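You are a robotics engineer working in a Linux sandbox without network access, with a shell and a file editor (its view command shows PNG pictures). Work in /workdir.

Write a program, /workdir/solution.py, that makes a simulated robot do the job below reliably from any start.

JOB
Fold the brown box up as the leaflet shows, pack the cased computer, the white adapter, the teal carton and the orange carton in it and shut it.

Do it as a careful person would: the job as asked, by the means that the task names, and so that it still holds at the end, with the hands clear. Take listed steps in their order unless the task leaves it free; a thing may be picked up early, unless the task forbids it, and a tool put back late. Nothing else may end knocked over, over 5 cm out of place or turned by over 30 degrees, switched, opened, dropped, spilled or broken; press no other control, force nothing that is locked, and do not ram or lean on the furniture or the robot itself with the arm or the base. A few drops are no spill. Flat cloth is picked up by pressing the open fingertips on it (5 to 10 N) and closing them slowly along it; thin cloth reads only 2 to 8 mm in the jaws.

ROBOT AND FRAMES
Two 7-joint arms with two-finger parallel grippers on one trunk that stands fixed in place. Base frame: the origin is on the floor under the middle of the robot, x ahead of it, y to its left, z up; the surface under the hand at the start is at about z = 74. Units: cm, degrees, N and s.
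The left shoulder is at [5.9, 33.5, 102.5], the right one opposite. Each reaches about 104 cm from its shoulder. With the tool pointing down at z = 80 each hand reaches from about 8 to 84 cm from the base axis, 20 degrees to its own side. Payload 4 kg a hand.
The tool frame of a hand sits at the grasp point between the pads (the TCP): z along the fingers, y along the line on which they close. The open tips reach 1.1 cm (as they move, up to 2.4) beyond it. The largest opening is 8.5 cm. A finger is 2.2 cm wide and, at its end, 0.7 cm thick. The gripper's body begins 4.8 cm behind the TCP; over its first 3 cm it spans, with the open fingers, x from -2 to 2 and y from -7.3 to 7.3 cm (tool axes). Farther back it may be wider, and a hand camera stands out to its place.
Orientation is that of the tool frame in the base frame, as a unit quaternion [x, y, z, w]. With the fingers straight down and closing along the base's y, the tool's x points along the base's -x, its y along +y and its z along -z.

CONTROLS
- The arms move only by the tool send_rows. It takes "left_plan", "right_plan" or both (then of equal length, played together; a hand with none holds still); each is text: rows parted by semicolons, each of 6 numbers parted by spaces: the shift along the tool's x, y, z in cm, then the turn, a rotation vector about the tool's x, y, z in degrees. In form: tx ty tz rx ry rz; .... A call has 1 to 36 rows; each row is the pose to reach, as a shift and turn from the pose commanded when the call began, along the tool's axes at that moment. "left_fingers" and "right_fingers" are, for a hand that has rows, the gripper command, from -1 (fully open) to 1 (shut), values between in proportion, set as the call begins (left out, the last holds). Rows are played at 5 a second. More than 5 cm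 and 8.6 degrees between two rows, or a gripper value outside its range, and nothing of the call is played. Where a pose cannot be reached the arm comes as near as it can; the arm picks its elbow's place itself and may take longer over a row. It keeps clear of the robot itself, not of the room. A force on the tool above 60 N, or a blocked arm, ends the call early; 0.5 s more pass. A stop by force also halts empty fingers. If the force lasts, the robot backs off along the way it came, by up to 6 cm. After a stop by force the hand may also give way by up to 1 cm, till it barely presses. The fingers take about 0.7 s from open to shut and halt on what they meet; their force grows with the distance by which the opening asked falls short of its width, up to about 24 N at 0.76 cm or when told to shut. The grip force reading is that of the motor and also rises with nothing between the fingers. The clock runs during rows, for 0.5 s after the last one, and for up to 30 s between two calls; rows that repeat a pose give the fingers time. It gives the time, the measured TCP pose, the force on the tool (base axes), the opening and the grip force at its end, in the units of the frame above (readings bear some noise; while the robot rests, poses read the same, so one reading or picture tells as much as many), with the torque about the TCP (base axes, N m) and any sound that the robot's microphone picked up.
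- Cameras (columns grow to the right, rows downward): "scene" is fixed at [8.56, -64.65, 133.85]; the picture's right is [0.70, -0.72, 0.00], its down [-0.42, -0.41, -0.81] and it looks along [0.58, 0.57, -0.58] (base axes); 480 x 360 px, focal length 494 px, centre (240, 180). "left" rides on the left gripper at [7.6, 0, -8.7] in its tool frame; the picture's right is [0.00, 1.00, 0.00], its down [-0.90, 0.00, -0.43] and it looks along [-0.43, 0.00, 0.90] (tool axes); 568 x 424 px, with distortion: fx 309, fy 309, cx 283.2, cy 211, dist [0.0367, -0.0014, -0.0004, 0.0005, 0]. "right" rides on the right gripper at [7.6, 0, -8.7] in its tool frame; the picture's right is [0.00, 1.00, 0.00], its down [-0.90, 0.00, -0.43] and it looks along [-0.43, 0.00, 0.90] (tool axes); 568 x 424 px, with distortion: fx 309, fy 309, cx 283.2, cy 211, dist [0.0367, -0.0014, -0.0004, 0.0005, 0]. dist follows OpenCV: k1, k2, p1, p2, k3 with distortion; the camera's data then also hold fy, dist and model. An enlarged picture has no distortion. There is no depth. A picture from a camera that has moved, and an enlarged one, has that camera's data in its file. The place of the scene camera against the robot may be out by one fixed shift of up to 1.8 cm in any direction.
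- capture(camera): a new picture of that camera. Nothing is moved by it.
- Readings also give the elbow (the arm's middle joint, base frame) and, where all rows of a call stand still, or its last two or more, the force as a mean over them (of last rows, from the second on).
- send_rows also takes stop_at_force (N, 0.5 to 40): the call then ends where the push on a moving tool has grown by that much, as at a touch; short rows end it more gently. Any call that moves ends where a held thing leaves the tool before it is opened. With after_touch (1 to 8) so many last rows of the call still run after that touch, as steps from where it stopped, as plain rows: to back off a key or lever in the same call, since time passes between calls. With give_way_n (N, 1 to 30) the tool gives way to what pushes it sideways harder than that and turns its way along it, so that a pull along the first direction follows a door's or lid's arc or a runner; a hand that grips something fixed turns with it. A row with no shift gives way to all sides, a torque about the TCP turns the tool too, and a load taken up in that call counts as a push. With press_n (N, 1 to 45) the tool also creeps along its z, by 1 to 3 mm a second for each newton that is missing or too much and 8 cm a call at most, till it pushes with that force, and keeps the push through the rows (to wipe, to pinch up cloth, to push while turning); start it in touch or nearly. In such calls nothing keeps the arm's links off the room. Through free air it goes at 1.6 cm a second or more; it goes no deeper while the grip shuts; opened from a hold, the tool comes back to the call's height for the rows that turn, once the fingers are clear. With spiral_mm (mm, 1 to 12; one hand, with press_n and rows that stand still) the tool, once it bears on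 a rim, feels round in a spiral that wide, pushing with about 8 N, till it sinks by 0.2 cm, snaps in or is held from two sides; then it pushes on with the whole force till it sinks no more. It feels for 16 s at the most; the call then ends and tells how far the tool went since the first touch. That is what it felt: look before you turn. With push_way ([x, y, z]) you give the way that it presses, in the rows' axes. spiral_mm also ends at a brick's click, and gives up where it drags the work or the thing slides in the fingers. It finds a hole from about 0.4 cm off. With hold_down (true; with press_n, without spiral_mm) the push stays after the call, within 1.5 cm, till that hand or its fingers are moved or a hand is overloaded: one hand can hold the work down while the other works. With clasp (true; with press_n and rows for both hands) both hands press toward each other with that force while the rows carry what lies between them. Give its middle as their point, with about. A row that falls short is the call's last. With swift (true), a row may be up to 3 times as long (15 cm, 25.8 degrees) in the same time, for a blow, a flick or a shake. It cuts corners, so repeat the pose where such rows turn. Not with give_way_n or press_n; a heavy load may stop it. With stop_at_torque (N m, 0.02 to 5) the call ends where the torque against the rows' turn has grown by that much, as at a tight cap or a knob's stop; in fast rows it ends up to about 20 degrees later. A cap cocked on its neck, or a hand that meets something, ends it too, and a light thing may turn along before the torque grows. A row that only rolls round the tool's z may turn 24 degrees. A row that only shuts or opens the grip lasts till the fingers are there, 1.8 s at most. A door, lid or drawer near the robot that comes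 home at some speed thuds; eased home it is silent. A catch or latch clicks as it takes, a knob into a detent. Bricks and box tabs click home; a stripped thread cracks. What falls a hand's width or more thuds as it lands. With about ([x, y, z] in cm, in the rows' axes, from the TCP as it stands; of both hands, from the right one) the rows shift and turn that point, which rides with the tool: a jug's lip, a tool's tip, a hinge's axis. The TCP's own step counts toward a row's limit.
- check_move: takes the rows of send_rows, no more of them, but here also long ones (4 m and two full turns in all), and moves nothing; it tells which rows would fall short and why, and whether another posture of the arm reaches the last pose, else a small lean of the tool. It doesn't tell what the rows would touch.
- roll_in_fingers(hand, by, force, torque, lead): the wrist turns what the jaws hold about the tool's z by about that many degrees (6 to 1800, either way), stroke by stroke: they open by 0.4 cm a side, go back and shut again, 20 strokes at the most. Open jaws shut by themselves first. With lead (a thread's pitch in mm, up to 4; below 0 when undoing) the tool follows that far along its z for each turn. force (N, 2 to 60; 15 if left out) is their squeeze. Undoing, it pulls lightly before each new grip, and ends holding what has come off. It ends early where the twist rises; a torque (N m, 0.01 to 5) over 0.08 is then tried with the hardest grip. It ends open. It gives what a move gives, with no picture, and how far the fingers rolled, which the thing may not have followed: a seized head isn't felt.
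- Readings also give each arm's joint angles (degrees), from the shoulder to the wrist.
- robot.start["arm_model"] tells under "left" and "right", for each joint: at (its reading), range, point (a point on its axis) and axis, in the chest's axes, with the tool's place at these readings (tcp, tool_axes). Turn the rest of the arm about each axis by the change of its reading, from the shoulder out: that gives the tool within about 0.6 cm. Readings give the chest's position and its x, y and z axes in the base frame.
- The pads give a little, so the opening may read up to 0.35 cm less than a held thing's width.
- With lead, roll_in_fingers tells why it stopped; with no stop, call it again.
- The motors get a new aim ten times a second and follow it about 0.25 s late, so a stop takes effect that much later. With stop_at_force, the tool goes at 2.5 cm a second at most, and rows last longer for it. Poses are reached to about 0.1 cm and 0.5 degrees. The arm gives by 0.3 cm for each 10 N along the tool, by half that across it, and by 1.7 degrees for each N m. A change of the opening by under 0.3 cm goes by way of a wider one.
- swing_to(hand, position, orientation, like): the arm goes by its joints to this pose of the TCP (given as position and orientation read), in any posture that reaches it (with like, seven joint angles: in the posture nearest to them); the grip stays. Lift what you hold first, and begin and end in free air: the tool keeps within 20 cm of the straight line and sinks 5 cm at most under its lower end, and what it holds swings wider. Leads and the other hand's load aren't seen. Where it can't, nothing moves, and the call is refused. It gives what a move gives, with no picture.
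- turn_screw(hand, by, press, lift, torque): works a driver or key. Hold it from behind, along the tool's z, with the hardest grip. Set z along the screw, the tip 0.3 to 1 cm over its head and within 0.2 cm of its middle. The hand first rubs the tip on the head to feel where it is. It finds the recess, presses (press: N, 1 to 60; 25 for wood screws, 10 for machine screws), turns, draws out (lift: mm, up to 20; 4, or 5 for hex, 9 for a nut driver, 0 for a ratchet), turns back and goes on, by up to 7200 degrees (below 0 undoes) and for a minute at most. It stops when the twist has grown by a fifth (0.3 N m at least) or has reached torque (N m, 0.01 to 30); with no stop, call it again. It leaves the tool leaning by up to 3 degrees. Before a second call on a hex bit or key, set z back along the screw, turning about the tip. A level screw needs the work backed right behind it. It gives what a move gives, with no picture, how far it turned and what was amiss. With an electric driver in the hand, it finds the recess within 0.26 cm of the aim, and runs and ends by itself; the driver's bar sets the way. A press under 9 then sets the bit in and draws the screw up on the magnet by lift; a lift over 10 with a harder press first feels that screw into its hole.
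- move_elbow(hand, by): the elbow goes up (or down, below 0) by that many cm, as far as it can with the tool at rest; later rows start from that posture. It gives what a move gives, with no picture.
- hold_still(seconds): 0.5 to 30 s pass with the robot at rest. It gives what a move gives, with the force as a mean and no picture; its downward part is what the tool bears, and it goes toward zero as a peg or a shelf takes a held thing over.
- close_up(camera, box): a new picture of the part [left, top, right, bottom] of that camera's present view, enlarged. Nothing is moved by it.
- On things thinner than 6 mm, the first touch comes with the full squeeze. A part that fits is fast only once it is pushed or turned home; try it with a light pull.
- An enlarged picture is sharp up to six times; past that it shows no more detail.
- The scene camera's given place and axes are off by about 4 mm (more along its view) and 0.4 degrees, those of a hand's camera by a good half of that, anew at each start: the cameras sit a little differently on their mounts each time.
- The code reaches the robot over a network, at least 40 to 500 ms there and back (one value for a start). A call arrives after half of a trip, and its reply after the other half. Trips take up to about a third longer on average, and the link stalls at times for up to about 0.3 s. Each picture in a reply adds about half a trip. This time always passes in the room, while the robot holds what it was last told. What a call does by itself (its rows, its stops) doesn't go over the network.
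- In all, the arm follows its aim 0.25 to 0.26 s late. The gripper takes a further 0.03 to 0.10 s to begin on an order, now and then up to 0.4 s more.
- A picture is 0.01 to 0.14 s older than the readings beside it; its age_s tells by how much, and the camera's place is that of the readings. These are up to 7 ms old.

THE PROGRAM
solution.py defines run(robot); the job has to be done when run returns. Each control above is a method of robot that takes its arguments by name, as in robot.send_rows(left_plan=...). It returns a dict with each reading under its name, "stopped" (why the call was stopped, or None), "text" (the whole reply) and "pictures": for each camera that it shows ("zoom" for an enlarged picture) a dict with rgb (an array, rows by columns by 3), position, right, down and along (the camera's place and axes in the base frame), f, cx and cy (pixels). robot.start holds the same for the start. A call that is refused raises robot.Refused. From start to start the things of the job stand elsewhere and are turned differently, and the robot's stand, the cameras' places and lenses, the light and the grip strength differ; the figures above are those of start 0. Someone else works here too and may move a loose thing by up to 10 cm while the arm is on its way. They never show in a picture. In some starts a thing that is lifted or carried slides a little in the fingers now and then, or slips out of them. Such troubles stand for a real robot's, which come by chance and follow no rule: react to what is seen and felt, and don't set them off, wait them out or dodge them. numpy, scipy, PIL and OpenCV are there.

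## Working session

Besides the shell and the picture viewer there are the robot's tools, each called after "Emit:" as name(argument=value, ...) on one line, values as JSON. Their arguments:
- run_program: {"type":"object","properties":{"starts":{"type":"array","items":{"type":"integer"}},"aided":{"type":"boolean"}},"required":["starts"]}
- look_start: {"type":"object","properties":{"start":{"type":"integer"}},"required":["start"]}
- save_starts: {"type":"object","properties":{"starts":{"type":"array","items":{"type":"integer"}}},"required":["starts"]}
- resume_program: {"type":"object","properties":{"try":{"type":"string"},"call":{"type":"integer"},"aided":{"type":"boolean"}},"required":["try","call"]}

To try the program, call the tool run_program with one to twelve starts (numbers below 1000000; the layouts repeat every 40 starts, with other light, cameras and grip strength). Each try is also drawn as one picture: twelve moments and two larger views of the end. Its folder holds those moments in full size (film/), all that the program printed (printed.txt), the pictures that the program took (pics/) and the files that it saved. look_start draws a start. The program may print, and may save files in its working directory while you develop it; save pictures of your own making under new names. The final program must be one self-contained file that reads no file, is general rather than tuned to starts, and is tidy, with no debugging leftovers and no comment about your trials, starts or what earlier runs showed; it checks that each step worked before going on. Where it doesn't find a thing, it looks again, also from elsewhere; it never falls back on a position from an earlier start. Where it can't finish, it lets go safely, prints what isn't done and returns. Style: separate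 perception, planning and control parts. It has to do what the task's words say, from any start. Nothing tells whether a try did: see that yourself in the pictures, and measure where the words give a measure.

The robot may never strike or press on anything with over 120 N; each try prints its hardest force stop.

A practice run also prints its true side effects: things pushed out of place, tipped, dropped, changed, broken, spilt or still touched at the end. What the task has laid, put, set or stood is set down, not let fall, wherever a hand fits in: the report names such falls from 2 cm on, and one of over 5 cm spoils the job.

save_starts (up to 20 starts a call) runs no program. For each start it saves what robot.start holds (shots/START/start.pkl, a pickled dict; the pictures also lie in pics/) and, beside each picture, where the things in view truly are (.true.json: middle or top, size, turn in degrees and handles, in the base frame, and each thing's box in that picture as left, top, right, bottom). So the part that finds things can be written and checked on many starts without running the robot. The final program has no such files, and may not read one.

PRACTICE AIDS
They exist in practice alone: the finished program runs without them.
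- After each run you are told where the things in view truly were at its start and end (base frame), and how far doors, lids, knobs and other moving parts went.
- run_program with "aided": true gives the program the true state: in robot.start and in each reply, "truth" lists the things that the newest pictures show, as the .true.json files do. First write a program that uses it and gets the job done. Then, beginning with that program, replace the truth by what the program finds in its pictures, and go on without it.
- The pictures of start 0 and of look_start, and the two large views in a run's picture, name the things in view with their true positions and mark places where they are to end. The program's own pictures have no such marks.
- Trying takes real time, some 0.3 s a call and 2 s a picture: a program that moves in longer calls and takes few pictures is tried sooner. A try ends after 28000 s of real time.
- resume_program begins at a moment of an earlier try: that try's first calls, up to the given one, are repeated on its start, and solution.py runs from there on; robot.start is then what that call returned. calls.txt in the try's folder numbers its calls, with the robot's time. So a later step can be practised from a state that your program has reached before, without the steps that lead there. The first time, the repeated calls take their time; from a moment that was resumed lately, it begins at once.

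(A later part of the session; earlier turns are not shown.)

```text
truly, at the start (base frame, cm): brown box middle [54.9, -13.9, 74.1], turned -176.0 degrees; cased computer middle [60.4, 7.1, 75.3], turned -12.0 degrees; brown box inside top [55.0, -14.1, 74.3], turned -176.0 degrees; white adapter middle [59.6, 16.1, 75.2], turned 57.0 degrees; teal carton middle [79.5, 1.1, 75.2], turned 141.0 degrees; orange carton middle [48.6, 10.0, 75.1], turned -89.0 degrees; brown box back wall middle [55.7, -23.3, 74.1], turned to -0.0 degrees (shut 90.0, open 0.0); brown box right back ear middle [44.0, -24.2, 74.1], turned to 0.0 degrees (shut 90.0, open 0.0); brown box right side middle [43.3, -14.8, 74.1], turned to 0.0 degrees (shut 90.0, open 0.0); brown box lid middle [56.4, -32.3, 74.1], turned to 0.0 degrees (shut 90.0, open 0.0); brown box right lid wing middle [45.7, -33.4, 74.1], turned to 0.0 degrees (shut 90.0, open 0.0); brown box front wall middle [54.2, -4.4, 74.1], turned to -0.0 degrees (shut 90.0, open 0.0); brown box right front ear middle [42.5, -5.2, 74.1], turned to 0.0 degrees (shut 90.0, open 0.0); brown box left back ear middle [67.3, -22.4, 74.1], turned to 0.0 degrees (shut 90.0, open 0.0); brown box left side middle [66.6, -13.0, 74.1], turned to 0.0 degrees (shut 90.0, open 0.0); brown box wall top middle [54.0, -2.1, 74.1], turned to -0.0 degrees (shut 90.0, open 0.0)
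truly, at the end (base frame, cm): brown box middle [54.9, -13.9, 74.1], turned -176.0 degrees; cased computer middle [60.4, 7.1, 75.3], turned -12.0 degrees; brown box inside top [55.0, -14.1, 74.3], turned -176.0 degrees; white adapter middle [59.6, 16.1, 75.2], turned 57.0 degrees; teal carton middle [79.5, 1.1, 75.2], turned 141.0 degrees; orange carton middle [48.6, 10.0, 75.1], turned -89.0 degrees; brown box inner wall middle [53.9, 0.3, 74.1], turned to 0.0 degrees (shut 90.0, open 0.0); brown box front wall middle [54.2, -4.4, 74.1], turned to -0.0 degrees (shut 90.0, open 0.0); brown box right front ear middle [42.5, -5.2, 74.1], turned to 0.0 degrees (shut 90.0, open 0.0); brown box left front ear middle [65.9, -3.4, 74.1], turned to 0.0 degrees (shut 90.0, open 0.0); brown box right side middle [43.3, -14.8, 74.1], turned to 0.0 degrees (shut 90.0, open 0.0); brown box left side middle [66.6, -13.0, 74.1], turned to 0.0 degrees (shut 90.0, open 0.0); brown box right lid wing middle [45.7, -33.4, 74.1], turned to 0.0 degrees (shut 90.0, open 0.0); brown box lid flap middle [57.0, -40.8, 74.1], turned to 0.0 degrees (shut 90.0, open 0.0); brown box back wall middle [55.7, -23.3, 74.1], turned to -0.0 degrees (shut 90.0, open 0.0); brown box right back ear middle [44.0, -24.2, 74.1], turned to 0.0 degrees (shut 90.0, open 0.0)
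truly, parts that move: brown box back wall turns from 90 (shut) to 0 (open) degrees: -0 at the start, -0 to -0 on the way, -0 at the end; brown box right back ear turns from 90 (shut) to 0 (open) degrees: 0 at the start, 0 to 0 on the way, 0 at the end; brown box right side turns from 90 (shut) to 0 (open) degrees: 0 at the start, 0 to 0 on the way, 0 at the end; brown box lid turns from 90 (shut) to 0 (open) degrees: 0 at the start, 0 to 0 on the way, 0 at the end; brown box right lid wing turns from 90 (shut) to 0 (open) degrees: 0 at the start, 0 to 0 on the way, 0 at the end; brown box front wall turns from 90 (shut) to 0 (open) degrees: -0 at the start, -0 to -0 on the way, -0 at the end; brown box right front ear turns from 90 (shut) to 0 (open) degrees: 0 at the start, 0 to 0 on the way, 0 at the end; brown box left back ear turns from 90 (shut) to 0 (open) degrees: 0 at the start, 0 to 0 on the way, 0 at the end
dict_keys([]) [12.1, -12.3, -21.6, 108.0, 17.6, 55.1, -41.0] [27.5, -13.5, -7.2, 109.9, 21.7, 55.7, -42.9]
cased computer 5.4 [60.4, 7.1, 75.3] -12.0
white adapter 4.0 [59.6, 16.1, 75.2] 57.0
teal carton 23.8 [79.5, 1.1, 75.2] 141.0
orange carton 4.0 [48.6, 10.0, 75.1] -89.0
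[-3.5, 43.0, -55.8, 89.6, 37.8, 67.7, 29.0] [38.3, -25.4, 48.4, 123.1, 17.7, 40.3, 3.1] 66.7

start 33: the program ran to its end; ended at 67 s after 31 calls; force stops 0; side effects: none; picture: runs/044_start33/film.png
truly, at the start (base frame, cm): brown box middle [61.7, -18.8, 74.1], turned 169.0 degrees; cased computer middle [79.9, -1.7, 75.3], turned -63.0 degrees; brown box inside top [61.7, -19.0, 74.3], turned 169.0 degrees; white adapter middle [62.0, 1.2, 75.2], turned -9.0 degrees; teal carton middle [75.9, 12.3, 75.2], turned 144.0 degrees; orange carton middle [63.0, 9.9, 75.1], turned 173.0 degrees; brown box right back ear middle [48.5, -25.8, 74.1], turned to 0.0 degrees (shut 90.0, open 0.0); brown box right side middle [50.2, -16.6, 74.1], turned to 0.0 degrees (shut 90.0, open 0.0); brown box right lid wing middle [47.6, -35.1, 74.1], turned to 0.0 degrees (shut 90.0, open 0.0); brown box back wall middle [59.9, -28.1, 74.1], turned to -0.0 degrees (shut 90.0, open 0.0); brown box lid middle [58.2, -36.9, 74.1], turned to 0.0 degrees (shut 90.0, open 0.0); brown box right front ear middle [52.1, -7.1, 74.1], turned to 0.0 degrees (shut 90.0, open 0.0); brown box front wall middle [63.6, -9.5, 74.1], turned to -0.0 degrees (shut 90.0, open 0.0); brown box wall top middle [64.0, -7.2, 74.1], turned to -0.0 degrees (shut 90.0, open 0.0); brown box lid flap middle [56.5, -45.3, 74.1], turned to 0.0 degrees (shut 90.0, open 0.0); brown box left back ear middle [71.4, -30.3, 74.1], turned to 0.0 degrees (shut 90.0, open 0.0)
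truly, at the end (base frame, cm): brown box middle [61.7, -18.8, 74.1], turned 169.0 degrees; cased computer middle [79.9, -1.7, 75.3], turned -63.0 degrees; brown box inside top [61.7, -19.0, 74.3], turned 169.0 degrees; white adapter middle [62.0, 1.2, 75.2], turned -9.0 degrees; teal carton middle [75.9, 12.3, 75.2], turned 144.0 degrees; orange carton middle [72.1, 7.5, 75.1], turned 178.0 degrees; brown box inner wall middle [64.5, -4.9, 74.1], turned to 0.0 degrees (shut 90.0, open 0.0); brown box wall top middle [64.0, -7.2, 74.1], turned to -0.0 degrees (shut 90.0, open 0.0); brown box front wall middle [63.6, -9.5, 74.1], turned to -0.0 degrees (shut 90.0, open 0.0); brown box right front ear middle [52.1, -7.1, 74.1], turned to 0.0 degrees (shut 90.0, open 0.0); brown box left front ear middle [75.1, -11.6, 74.1], turned to 0.0 degrees (shut 90.0, open 0.0); brown box right side middle [50.2, -16.6, 74.1], turned to 0.0 degrees (shut 90.0, open 0.0); brown box right lid wing middle [47.6, -35.1, 74.1], turned to 0.0 degrees (shut 90.0, open 0.0); white spacer middle [68.2, 42.0, 75.1], turned -90.0 degrees; brown box left side middle [73.2, -21.1, 74.1], turned to 0.0 degrees (shut 90.0, open 0.0); brown box lid flap middle [56.5, -45.3, 74.1], turned to 0.0 degrees (shut 90.0, open 0.0)
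truly, parts that move: brown box right back ear turns from 90 (shut) to 0 (open) degrees: 0 at the start, 0 to 0 on the way, 0 at the end; brown box right side turns from 90 (shut) to 0 (open) degrees: 0 at the start, 0 to 0 on the way, 0 at the end; brown box right lid wing turns from 90 (shut) to 0 (open) degrees: 0 at the start, 0 to 0 on the way, 0 at the end; brown box back wall turns from 90 (shut) to 0 (open) degrees: -0 at the start, -0 to -0 on the way, -0 at the end; brown box lid turns from 90 (shut) to 0 (open) degrees: 0 at the start, 0 to 0 on the way, 0 at the end; brown box right front ear turns from 90 (shut) to 0 (open) degrees: 0 at the start, 0 to 0 on the way, 0 at the end; brown box front wall turns from 90 (shut) to 0 (open) degrees: -0 at the start, -0 to -0 on the way, -0 at the end; brown box wall top turns from 90 (shut) to 0 (open) degrees: -0 at the start, -0 to -0 on the way, -0 at the end
dict_keys([]) [12.4, -12.2, -21.6, 107.9, 17.8, 55.3, -41.2] [27.8, -13.4, -6.7, 109.6, 21.3, 55.9, -42.3]
cased computer 37.4 [79.9, -1.7, 75.3] -63.0
white adapter 4.0 [62.0, 1.2, 75.2] -9.0
teal carton 11.8 [75.9, 12.3, 75.2] 144.0
orange carton 4.0 [72.1, 7.5, 75.1] 178.0
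[8.3, 52.4, -34.4, 56.5, 27.3, 77.8, -30.2] [33.0, -23.4, 46.3, 123.5, 12.2, 39.0, 8.8] 66.6

start 36: the program ran to its end; ended at 42 s after 14 calls; force stops 0; side effects: none; picture: runs/044_start36/film.png
truly, at the start (base frame, cm): brown box middle [65.1, -24.5, 74.1], turned -159.0 degrees; cased computer middle [68.8, 8.2, 75.3], turned -158.0 degrees; brown box inside top [65.2, -24.6, 74.3], turned -159.0 degrees; white adapter middle [56.5, 14.4, 75.2], turned -108.0 degrees; teal carton middle [78.9, -3.5, 75.2], turned 66.0 degrees; orange carton middle [69.4, -2.2, 75.1], turned 103.0 degrees; brown box right side middle [54.2, -28.7, 74.1], turned to 0.0 degrees (shut 90.0, open 0.0); brown box right front ear middle [50.7, -19.7, 74.1], turned to 0.0 degrees (shut 90.0, open 0.0); brown box right back ear middle [57.6, -37.5, 74.1], turned to 0.0 degrees (shut 90.0, open 0.0); brown box inner wall middle [60.0, -11.2, 74.1], turned to 0.0 degrees (shut 90.0, open 0.0); brown box wall top middle [60.9, -13.4, 74.1], turned to -0.0 degrees (shut 90.0, open 0.0); brown box right lid wing middle [61.8, -45.8, 74.1], turned to 0.0 degrees (shut 90.0, open 0.0); brown box front wall middle [61.7, -15.6, 74.1], turned to -0.0 degrees (shut 90.0, open 0.0); brown box back wall middle [68.5, -33.3, 74.1], turned to -0.0 degrees (shut 90.0, open 0.0); brown box left front ear middle [72.6, -11.3, 74.1], turned to 0.0 degrees (shut 90.0, open 0.0); brown box lid middle [71.7, -41.7, 74.1], turned to 0.0 degrees (shut 90.0, open 0.0)
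truly, at the end (base frame, cm): brown box middle [65.1, -24.5, 74.1], turned -159.0 degrees; cased computer middle [68.8, 8.2, 75.3], turned -158.0 degrees; brown box inside top [65.2, -24.6, 74.3], turned -159.0 degrees; teal carton middle [78.9, -3.5, 75.2], turned 66.0 degrees; orange carton middle [69.4, -2.2, 75.1], turned 103.0 degrees; brown box right side middle [54.2, -28.7, 74.1], turned to 0.0 degrees (shut 90.0, open 0.0); brown box back wall middle [68.5, -33.3, 74.1], turned to -0.0 degrees (shut 90.0, open 0.0); brown box front wall middle [61.7, -15.6, 74.1], turned to -0.0 degrees (shut 90.0, open 0.0); brown box wall top middle [60.9, -13.4, 74.1], turned to -0.0 degrees (shut 90.0, open 0.0); brown box right back ear middle [57.6, -37.5, 74.1], turned to 0.0 degrees (shut 90.0, open 0.0); brown box right front ear middle [50.7, -19.7, 74.1], turned to 0.0 degrees (shut 90.0, open 0.0); brown box inner wall middle [60.0, -11.2, 74.1], turned to 0.0 degrees (shut 90.0, open 0.0); brown box left side middle [76.1, -20.3, 74.1], turned to 0.0 degrees (shut 90.0, open 0.0); brown box left back ear middle [79.4, -29.1, 74.1], turned to 0.0 degrees (shut 90.0, open 0.0); brown box left front ear middle [72.6, -11.3, 74.1], turned to 0.0 degrees (shut 90.0, open 0.0); brown box lid middle [71.7, -41.7, 74.1], turned to 0.0 degrees (shut 90.0, open 0.0)
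truly, parts that move: brown box right side turns from 90 (shut) to 0 (open) degrees: 0 at the start, 0 to 0 on the way, 0 at the end; brown box right front ear turns from 90 (shut) to 0 (open) degrees: 0 at the start, 0 to 0 on the way, 0 at the end; brown box right back ear turns from 90 (shut) to 0 (open) degrees: 0 at the start, 0 to 0 on the way, 0 at the end; brown box inner wall turns from 90 (shut) to 0 (open) degrees: 0 at the start, 0 to 0 on the way, 0 at the end; brown box wall top turns from 90 (shut) to 0 (open) degrees: -0 at the start, -0 to -0 on the way, -0 at the end; brown box right lid wing turns from 90 (shut) to 0 (open) degrees: 0 at the start, 0 to 0 on the way, 0 at the end; brown box front wall turns from 90 (shut) to 0 (open) degrees: -0 at the start, -0 to -0 on the way, -0 at the end; brown box back wall turns from 90 (shut) to 0 (open) degrees: -0 at the start, -0 to -0 on the way, -0 at the end
dict_keys([]) [10.4, -12.2, -23.0, 107.8, 17.1, 55.2, -40.5] [28.2, -13.5, -6.5, 109.7, 21.4, 55.9, -42.5]
  MSG 14 left hand out of reach, approached as far as the arm can: row 4 (row 4: joint 4 at its end (1 is at the shoulder); short by 0.6 cm and 6.0 degrees)
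  STOP 14 None
FAIL None
[52.4, 73.3, -14.1, 2.0, 31.3, 85.1, -79.3] [26.3, -20.9, 43.1, 123.2, 5.0, 38.7, 16.0] 41.9

start 38: the program ran to its end; ended at 62 s after 31 calls; force stops 0; side effects: none; picture: runs/044_start38/film.png
truly, at the start (base frame, cm): brown box middle [64.1, -21.9, 74.1], turned 162.0 degrees; cased computer middle [74.1, -2.3, 75.3], turned -23.0 degrees; brown box inside top [64.0, -22.1, 74.3], turned 162.0 degrees; white adapter middle [52.0, 0.6, 75.2], turned -24.0 degrees; teal carton middle [62.4, 8.4, 75.2], turned 10.0 degrees; orange carton middle [74.1, 9.3, 75.1], turned 151.0 degrees; brown box right lid wing middle [48.0, -36.3, 74.1], turned to 0.0 degrees (shut 90.0, open 0.0); brown box lid middle [58.2, -39.4, 74.1], turned to 0.0 degrees (shut 90.0, open 0.0); brown box right back ear middle [50.0, -27.1, 74.1], turned to 0.0 degrees (shut 90.0, open 0.0); brown box back wall middle [61.1, -30.9, 74.1], turned to -0.0 degrees (shut 90.0, open 0.0); brown box lid flap middle [55.5, -47.5, 74.1], turned to 0.0 degrees (shut 90.0, open 0.0); brown box right side middle [52.9, -18.2, 74.1], turned to 0.0 degrees (shut 90.0, open 0.0); brown box left lid wing middle [68.3, -43.0, 74.1], turned to 0.0 degrees (shut 90.0, open 0.0); brown box left back ear middle [72.2, -34.5, 74.1], turned to 0.0 degrees (shut 90.0, open 0.0); brown box right front ear middle [56.0, -9.1, 74.1], turned to 0.0 degrees (shut 90.0, open 0.0); brown box left side middle [75.2, -25.6, 74.1], turned to 0.0 degrees (shut 90.0, open 0.0)
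truly, at the end (base frame, cm): brown box middle [64.1, -21.9, 74.1], turned 162.0 degrees; cased computer middle [74.1, -2.3, 75.3], turned -23.0 degrees; brown box inside top [64.0, -22.1, 74.3], turned 162.0 degrees; white adapter middle [52.0, 0.6, 75.2], turned -24.0 degrees; teal carton middle [62.4, 8.4, 75.2], turned 10.0 degrees; orange carton middle [74.1, 9.3, 75.1], turned 151.0 degrees; brown box inner wall middle [68.5, -8.4, 74.1], turned to 0.0 degrees (shut 90.0, open 0.0); brown box wall top middle [67.8, -10.6, 74.1], turned to -0.0 degrees (shut 90.0, open 0.0); brown box front wall middle [67.1, -12.9, 74.1], turned to -0.0 degrees (shut 90.0, open 0.0); brown box right front ear middle [56.0, -9.1, 74.1], turned to 0.0 degrees (shut 90.0, open 0.0); brown box left front ear middle [78.2, -16.5, 74.1], turned to 0.0 degrees (shut 90.0, open 0.0); box leaflet middle [92.4, -17.9, 87.3], turned -89.0 degrees; brown box right lid wing middle [48.0, -36.3, 74.1], turned to 0.0 degrees (shut 90.0, open 0.0); brown box lid flap middle [55.5, -47.5, 74.1], turned to 0.0 degrees (shut 90.0, open 0.0); white spacer middle [63.2, 42.0, 75.1], turned -90.0 degrees; brown box lid middle [58.2, -39.4, 74.1], turned to 0.0 degrees (shut 90.0, open 0.0)
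truly, parts that move: brown box right lid wing turns from 90 (shut) to 0 (open) degrees: 0 at the start, 0 to 0 on the way, 0 at the end; brown box lid turns from 90 (shut) to 0 (open) degrees: 0 at the start, 0 to 0 on the way, 0 at the end; brown box right back ear turns from 90 (shut) to 0 (open) degrees: 0 at the start, 0 to 0 on the way, 0 at the end; brown box back wall turns from 90 (shut) to 0 (open) degrees: -0 at the start, -0 to -0 on the way, -0 at the end; brown box lid flap turns from 90 (shut) to 0 (open) degrees: 0 at the start, 0 to 0 on the way, 0 at the end; brown box right side turns from 90 (shut) to 0 (open) degrees: 0 at the start, 0 to 0 on the way, 0 at the end; brown box left lid wing turns from 90 (shut) to 0 (open) degrees: 0 at the start, 0 to 0 on the way, 0 at the end; brown box left back ear turns from 90 (shut) to 0 (open) degrees: 0 at the start, 0 to 0 on the way, 0 at the end
dict_keys([]) [11.8, -12.3, -21.8, 108.0, 17.5, 55.0, -40.9] [30.8, -13.3, -4.5, 109.7, 22.2, 56.2, -43.5]
cased computer 21.4 [74.1, -2.3, 75.3] -23.0
white adapter 4.0 [52.0, 0.6, 75.2] -24.0
teal carton 3.8 [62.4, 8.4, 75.2] 10.0
orange carton 12.0 [74.1, 9.3, 75.1] 151.0
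[10.2, 62.9, -34.7, 33.3, 30.2, 80.8, 0.8] [29.6, -21.8, 45.0, 123.2, 7.9, 38.8, 13.3] 61.7
```

```bash
cd /workdir; ls; wc -l dev/*.py; cat dev/lib.py
```

```text
__pycache__
dev
pics
runs
shots
solution.py
start0
   16 dev/e.py
   14 dev/edges.py
  115 dev/lib.py
   84 dev/lib0.py
   14 dev/mont.py
    5 dev/run.py
  229 dev/st.py
   24 dev/util.py
   23 dev/x.py
   55 dev/x_old.py
  579 total
import numpy as np, cv2, time
from scipy.spatial.transform import Rotation as Rot
np.set_printoptions(precision=2, suppress=True, linewidth=200)
STD=('clock','position','orientation','ft_force','torque','opening','grasp_force','joint angles','elbow','z of','axes','mean force','pressing with','stops so far')
UP=np.array([0,0,1.]); TIP=2.33; HANDS=('left','right')
SHOULDER={'left':np.array([5.9,33.5,102.5]),'right':np.array([5.9,-33.5,102.5])}
def unit(v): v=np.asarray(v,float); return v/np.linalg.norm(v)
def rot(axis,deg): return Rot.from_rotvec(unit(axis)*np.radians(deg)).as_matrix()
def hd(deg): a=np.radians(deg); return np.array([np.cos(a),np.sin(a),0])
def sind(a): return np.sin(np.radians(a))
def cosd(a): return np.cos(np.radians(a))
def ori(cam,lean=0,toward=0):
    x=hd(cam); z=-UP; R=np.stack([x,np.cross(z,x),z],1)
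    return rot(np.cross(UP,hd(toward)),lean)@R
class Box:
    def __init__(s,c,yaw,z=74.0): s.o=np.array([c[0],c[1],z],float); s.yaw=yaw; s.R=rot(UP,yaw)
    def p(s,v): return s.o+s.R@np.array(v,float)
    def pose(s,tip,R,off=(0,0,TIP)):
        R=s.R@R; return (s.p(tip)-R@np.array(off,float),R)
    def loc(s,p): return s.R.T@(np.asarray(p)-s.o)
    def reach(s,h,tips,R,toward=None,limit=70.5):
        """R leaned as little as needed for hand h to reach all tips."""
        tips=np.atleast_2d(tips)
        if toward is None:
            d=s.loc(SHOULDER[h])-tips.mean(0); toward=np.degrees(np.arctan2(d[1],d[0]))
        for a in range(0,50):
            Q=rot(np.cross(UP,hd(toward)),a)@R
            if max(np.linalg.norm(s.p(t-Q[:,2]*33.4)-SHOULDER[h]) for t in tips)<limit: break
        if a: print('  lean',h,a,round(toward))
        return Q
def interp(a,b,t): 
    return (a[0]+(b[0]-a[0])*t, a[1]@Rot.from_rotvec(Rot.from_matrix(a[1].T@b[1]).as_rotvec()*t).as_matrix())
def ang(a,b): return np.degrees(Rot.from_matrix(a.T@b).magnitude())
def tip_of(w): return 1.1+0.89*(np.sqrt(5.7**2-(3.75-(8.5-w)/2)**2)-np.sqrt(5.7**2-3.75**2))
def fcmd(w): return float(np.clip(1-2*w/8.5,-1,1))
def spheres(w):
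    t=tip_of(w); w=w/2; S=[]
    for k in (1,-1): S+=[(0,k*(w+.2),t-1,1.15),(0,k*(w+.4),t-3,1.3),(0,k*(.8*w+1.4),t-5,2),(0,k*(.5*w+2.8),t-7,2.2),(0,k*(4.2+.2*w),-6.4,2.2),(6,k*2.5,-16,2.8)]
    S+=[(0,0,-7,3.9),(0,0,-10,4.2),(7.6,0,-9.6,3.2)]+[(0,0,z,4.7) for z in (-14,-18,-22,-26.5,-31)]
    return np.array(S)
def gap(a,wa,b,wb):
    A,B=spheres(wa),spheres(wb)
    return (np.linalg.norm((A[:,:3]@a[1].T+a[0])[:,None]-(B[:,:3]@b[1].T+b[0])[None],axis=2)-A[:,3:]-B[:,3]).min()
class Fail(Exception): pass
class Rig:
    def __init__(s,robot):
        s.r=robot; s.last=robot.start; s.cmd={h:s.meas(h) for h in HANDS}; s.T={}; s.n=0; s.note(robot.start); s.box=None; s.holding={}
    def meas(s,h): return (np.array(s.last[h+'_position'],float),Rot.from_quat(s.last[h+'_orientation']).as_matrix())
    def force(s,h): return np.array(s.last.get(h+'_mean force',s.last[h+'_ft_force']),float)
    def opening(s,h): return float(np.clip(s.last[h+'_opening'],0,8.5))
    def note(s,o):
        if 'left_position' in o: s.last=o
        t=o.get('truth')
        if t:
            if isinstance(t,dict): t=t.get('things',t)
            s.fresh=set()
            for x in t: s.T[x['name']]=x; s.fresh.add(x['name'])
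        return o
    def call(s,name,**k):
        s.n+=1; o=s.note(getattr(s.r,name)(**k))
        if name in ('send_rows','hold_still','swing_to'):
            for l in o['text'].split('\n'):
                if not any(l.split(':')[0].endswith(w) for w in STD) and l!=o['stopped']: print('  MSG',s.n,l[:200])
        return o
    def sync(s,*hs):
        for h in hs or HANDS: s.cmd[h]=s.meas(h)
    def swing(s,h,pose,like):
        s.call('swing_to',hand=h,position=[float(v) for v in pose[0]],orientation=[float(v) for v in Rot.from_matrix(pose[1]).as_quat()],like=like); s.cmd[h]=pose
    def go(s,left=None,right=None,step=4.5,turn=8.3,lf=None,rf=None,**k):
        P={h:(p if isinstance(p,list) else [p]) for h,p in (('left',left),('right',right)) if p is not None}
        for h,p in s.holding.items(): P.setdefault(h,[p])
        n=max(len(p) for p in P.values()); rows={h:[] for h in P}; cur=dict(s.cmd)
        for i in range(n):
            tg={h:p[min(i,len(p)-1)] for h,p in P.items()}
            m=max(1,int(np.ceil(max(max(np.linalg.norm(tg[h][0]-cur[h][0])/step,ang(tg[h][1],cur[h][1])/turn) for h in P))))
            for h in P: rows[h]+=[interp(cur[h],tg[h],(j+1)/m) for j in range(m)]; cur[h]=tg[h]
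        N=len(next(iter(rows.values())))
        c=min(gap(*[v for h in HANDS for v in (rows[h][i] if h in rows else s.meas(h),s.opening(h))]) for i in range(N))
        if c<1: print('  HAND GAP',s.n+1,round(c,1))
        if c<-1: raise Fail('hands would meet')
        a=0
        while a<N:
            kw=dict(k)
            for h in P:
                p0,R0=s.cmd[h]; part=rows[h][a:a+36]
                kw[h+'_plan']='; '.join(' '.join(f'{v:.3f}' for v in np.r_[R0.T@(p-p0),np.degrees(Rot.from_matrix(R0.T@R).as_rotvec())]) for p,R in part)
                f=lf if h=='left' else rf
                if f is not None: kw[h+'_fingers']=f
            o=s.call('send_rows',**kw)
            if o['stopped'] or 'out of reach' in o['text']:
                why=str(o['stopped']); s.sync(*P)
                if 'stop_at_force' in k and 'as was asked' in why: return False
                print('  STOP',s.n,why[:200])
                if 'left the tool' not in why: raise Fail(why)
                a=min(N-1,a+max(0,int(why.split('row ')[1].split()[0])-2)); continue
            for h in P: s.cmd[h]=rows[h][a:a+36][-1]
            a+=36
        return True
    def move(s,h,poses,fingers=None,**k): return s.go(**{h:poses,h[0]+'f':fingers},**k)
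    def tip(s,h,off=(0,0,TIP)):
        p,R=s.meas(h); return s.box.loc(p+R@np.array(off))
    def push(s,h): return s.box.R.T@s.force(h)
    def tbox(s):
        b=s.T['brown box']; s.box=Box(b['centre'],b['yaw']); return s.box
    def angles(s):
        ab={'right side':'RS','left side':'LS','right front ear':'RFE','left front ear':'LFE','right back ear':'RBE','left back ear':'LBE','front wall':'FW','wall top':'WT','inner wall':'IW','back wall':'BW','lid':'LID','right lid wing':'RW','left lid wing':'LW','lid flap':'LF'}
        s.seen=getattr(s,'seen',{}); o=[]
        for k,v in ab.items():
            if 'brown box '+k in s.fresh:
                a=s.T['brown box '+k]['now']
                if abs(a-s.seen.get(v,0))>1.4: o.append(f"{v}{a:.0f}"); s.seen[v]=a
        b=s.T.get('brown box'); t=f"box{b['centre']} {b['yaw']} t{b['tilt']}" if b else ''
        if t!=s.seen.get('box'): o.append(t); s.seen['box']=t
        return ' '.join(o)
    def show(s,t,h,off=(0,0,TIP)): print(f"[{s.n}]",t,np.round(s.tip(h,off),1),np.round(s.push(h),1),s.angles())
```

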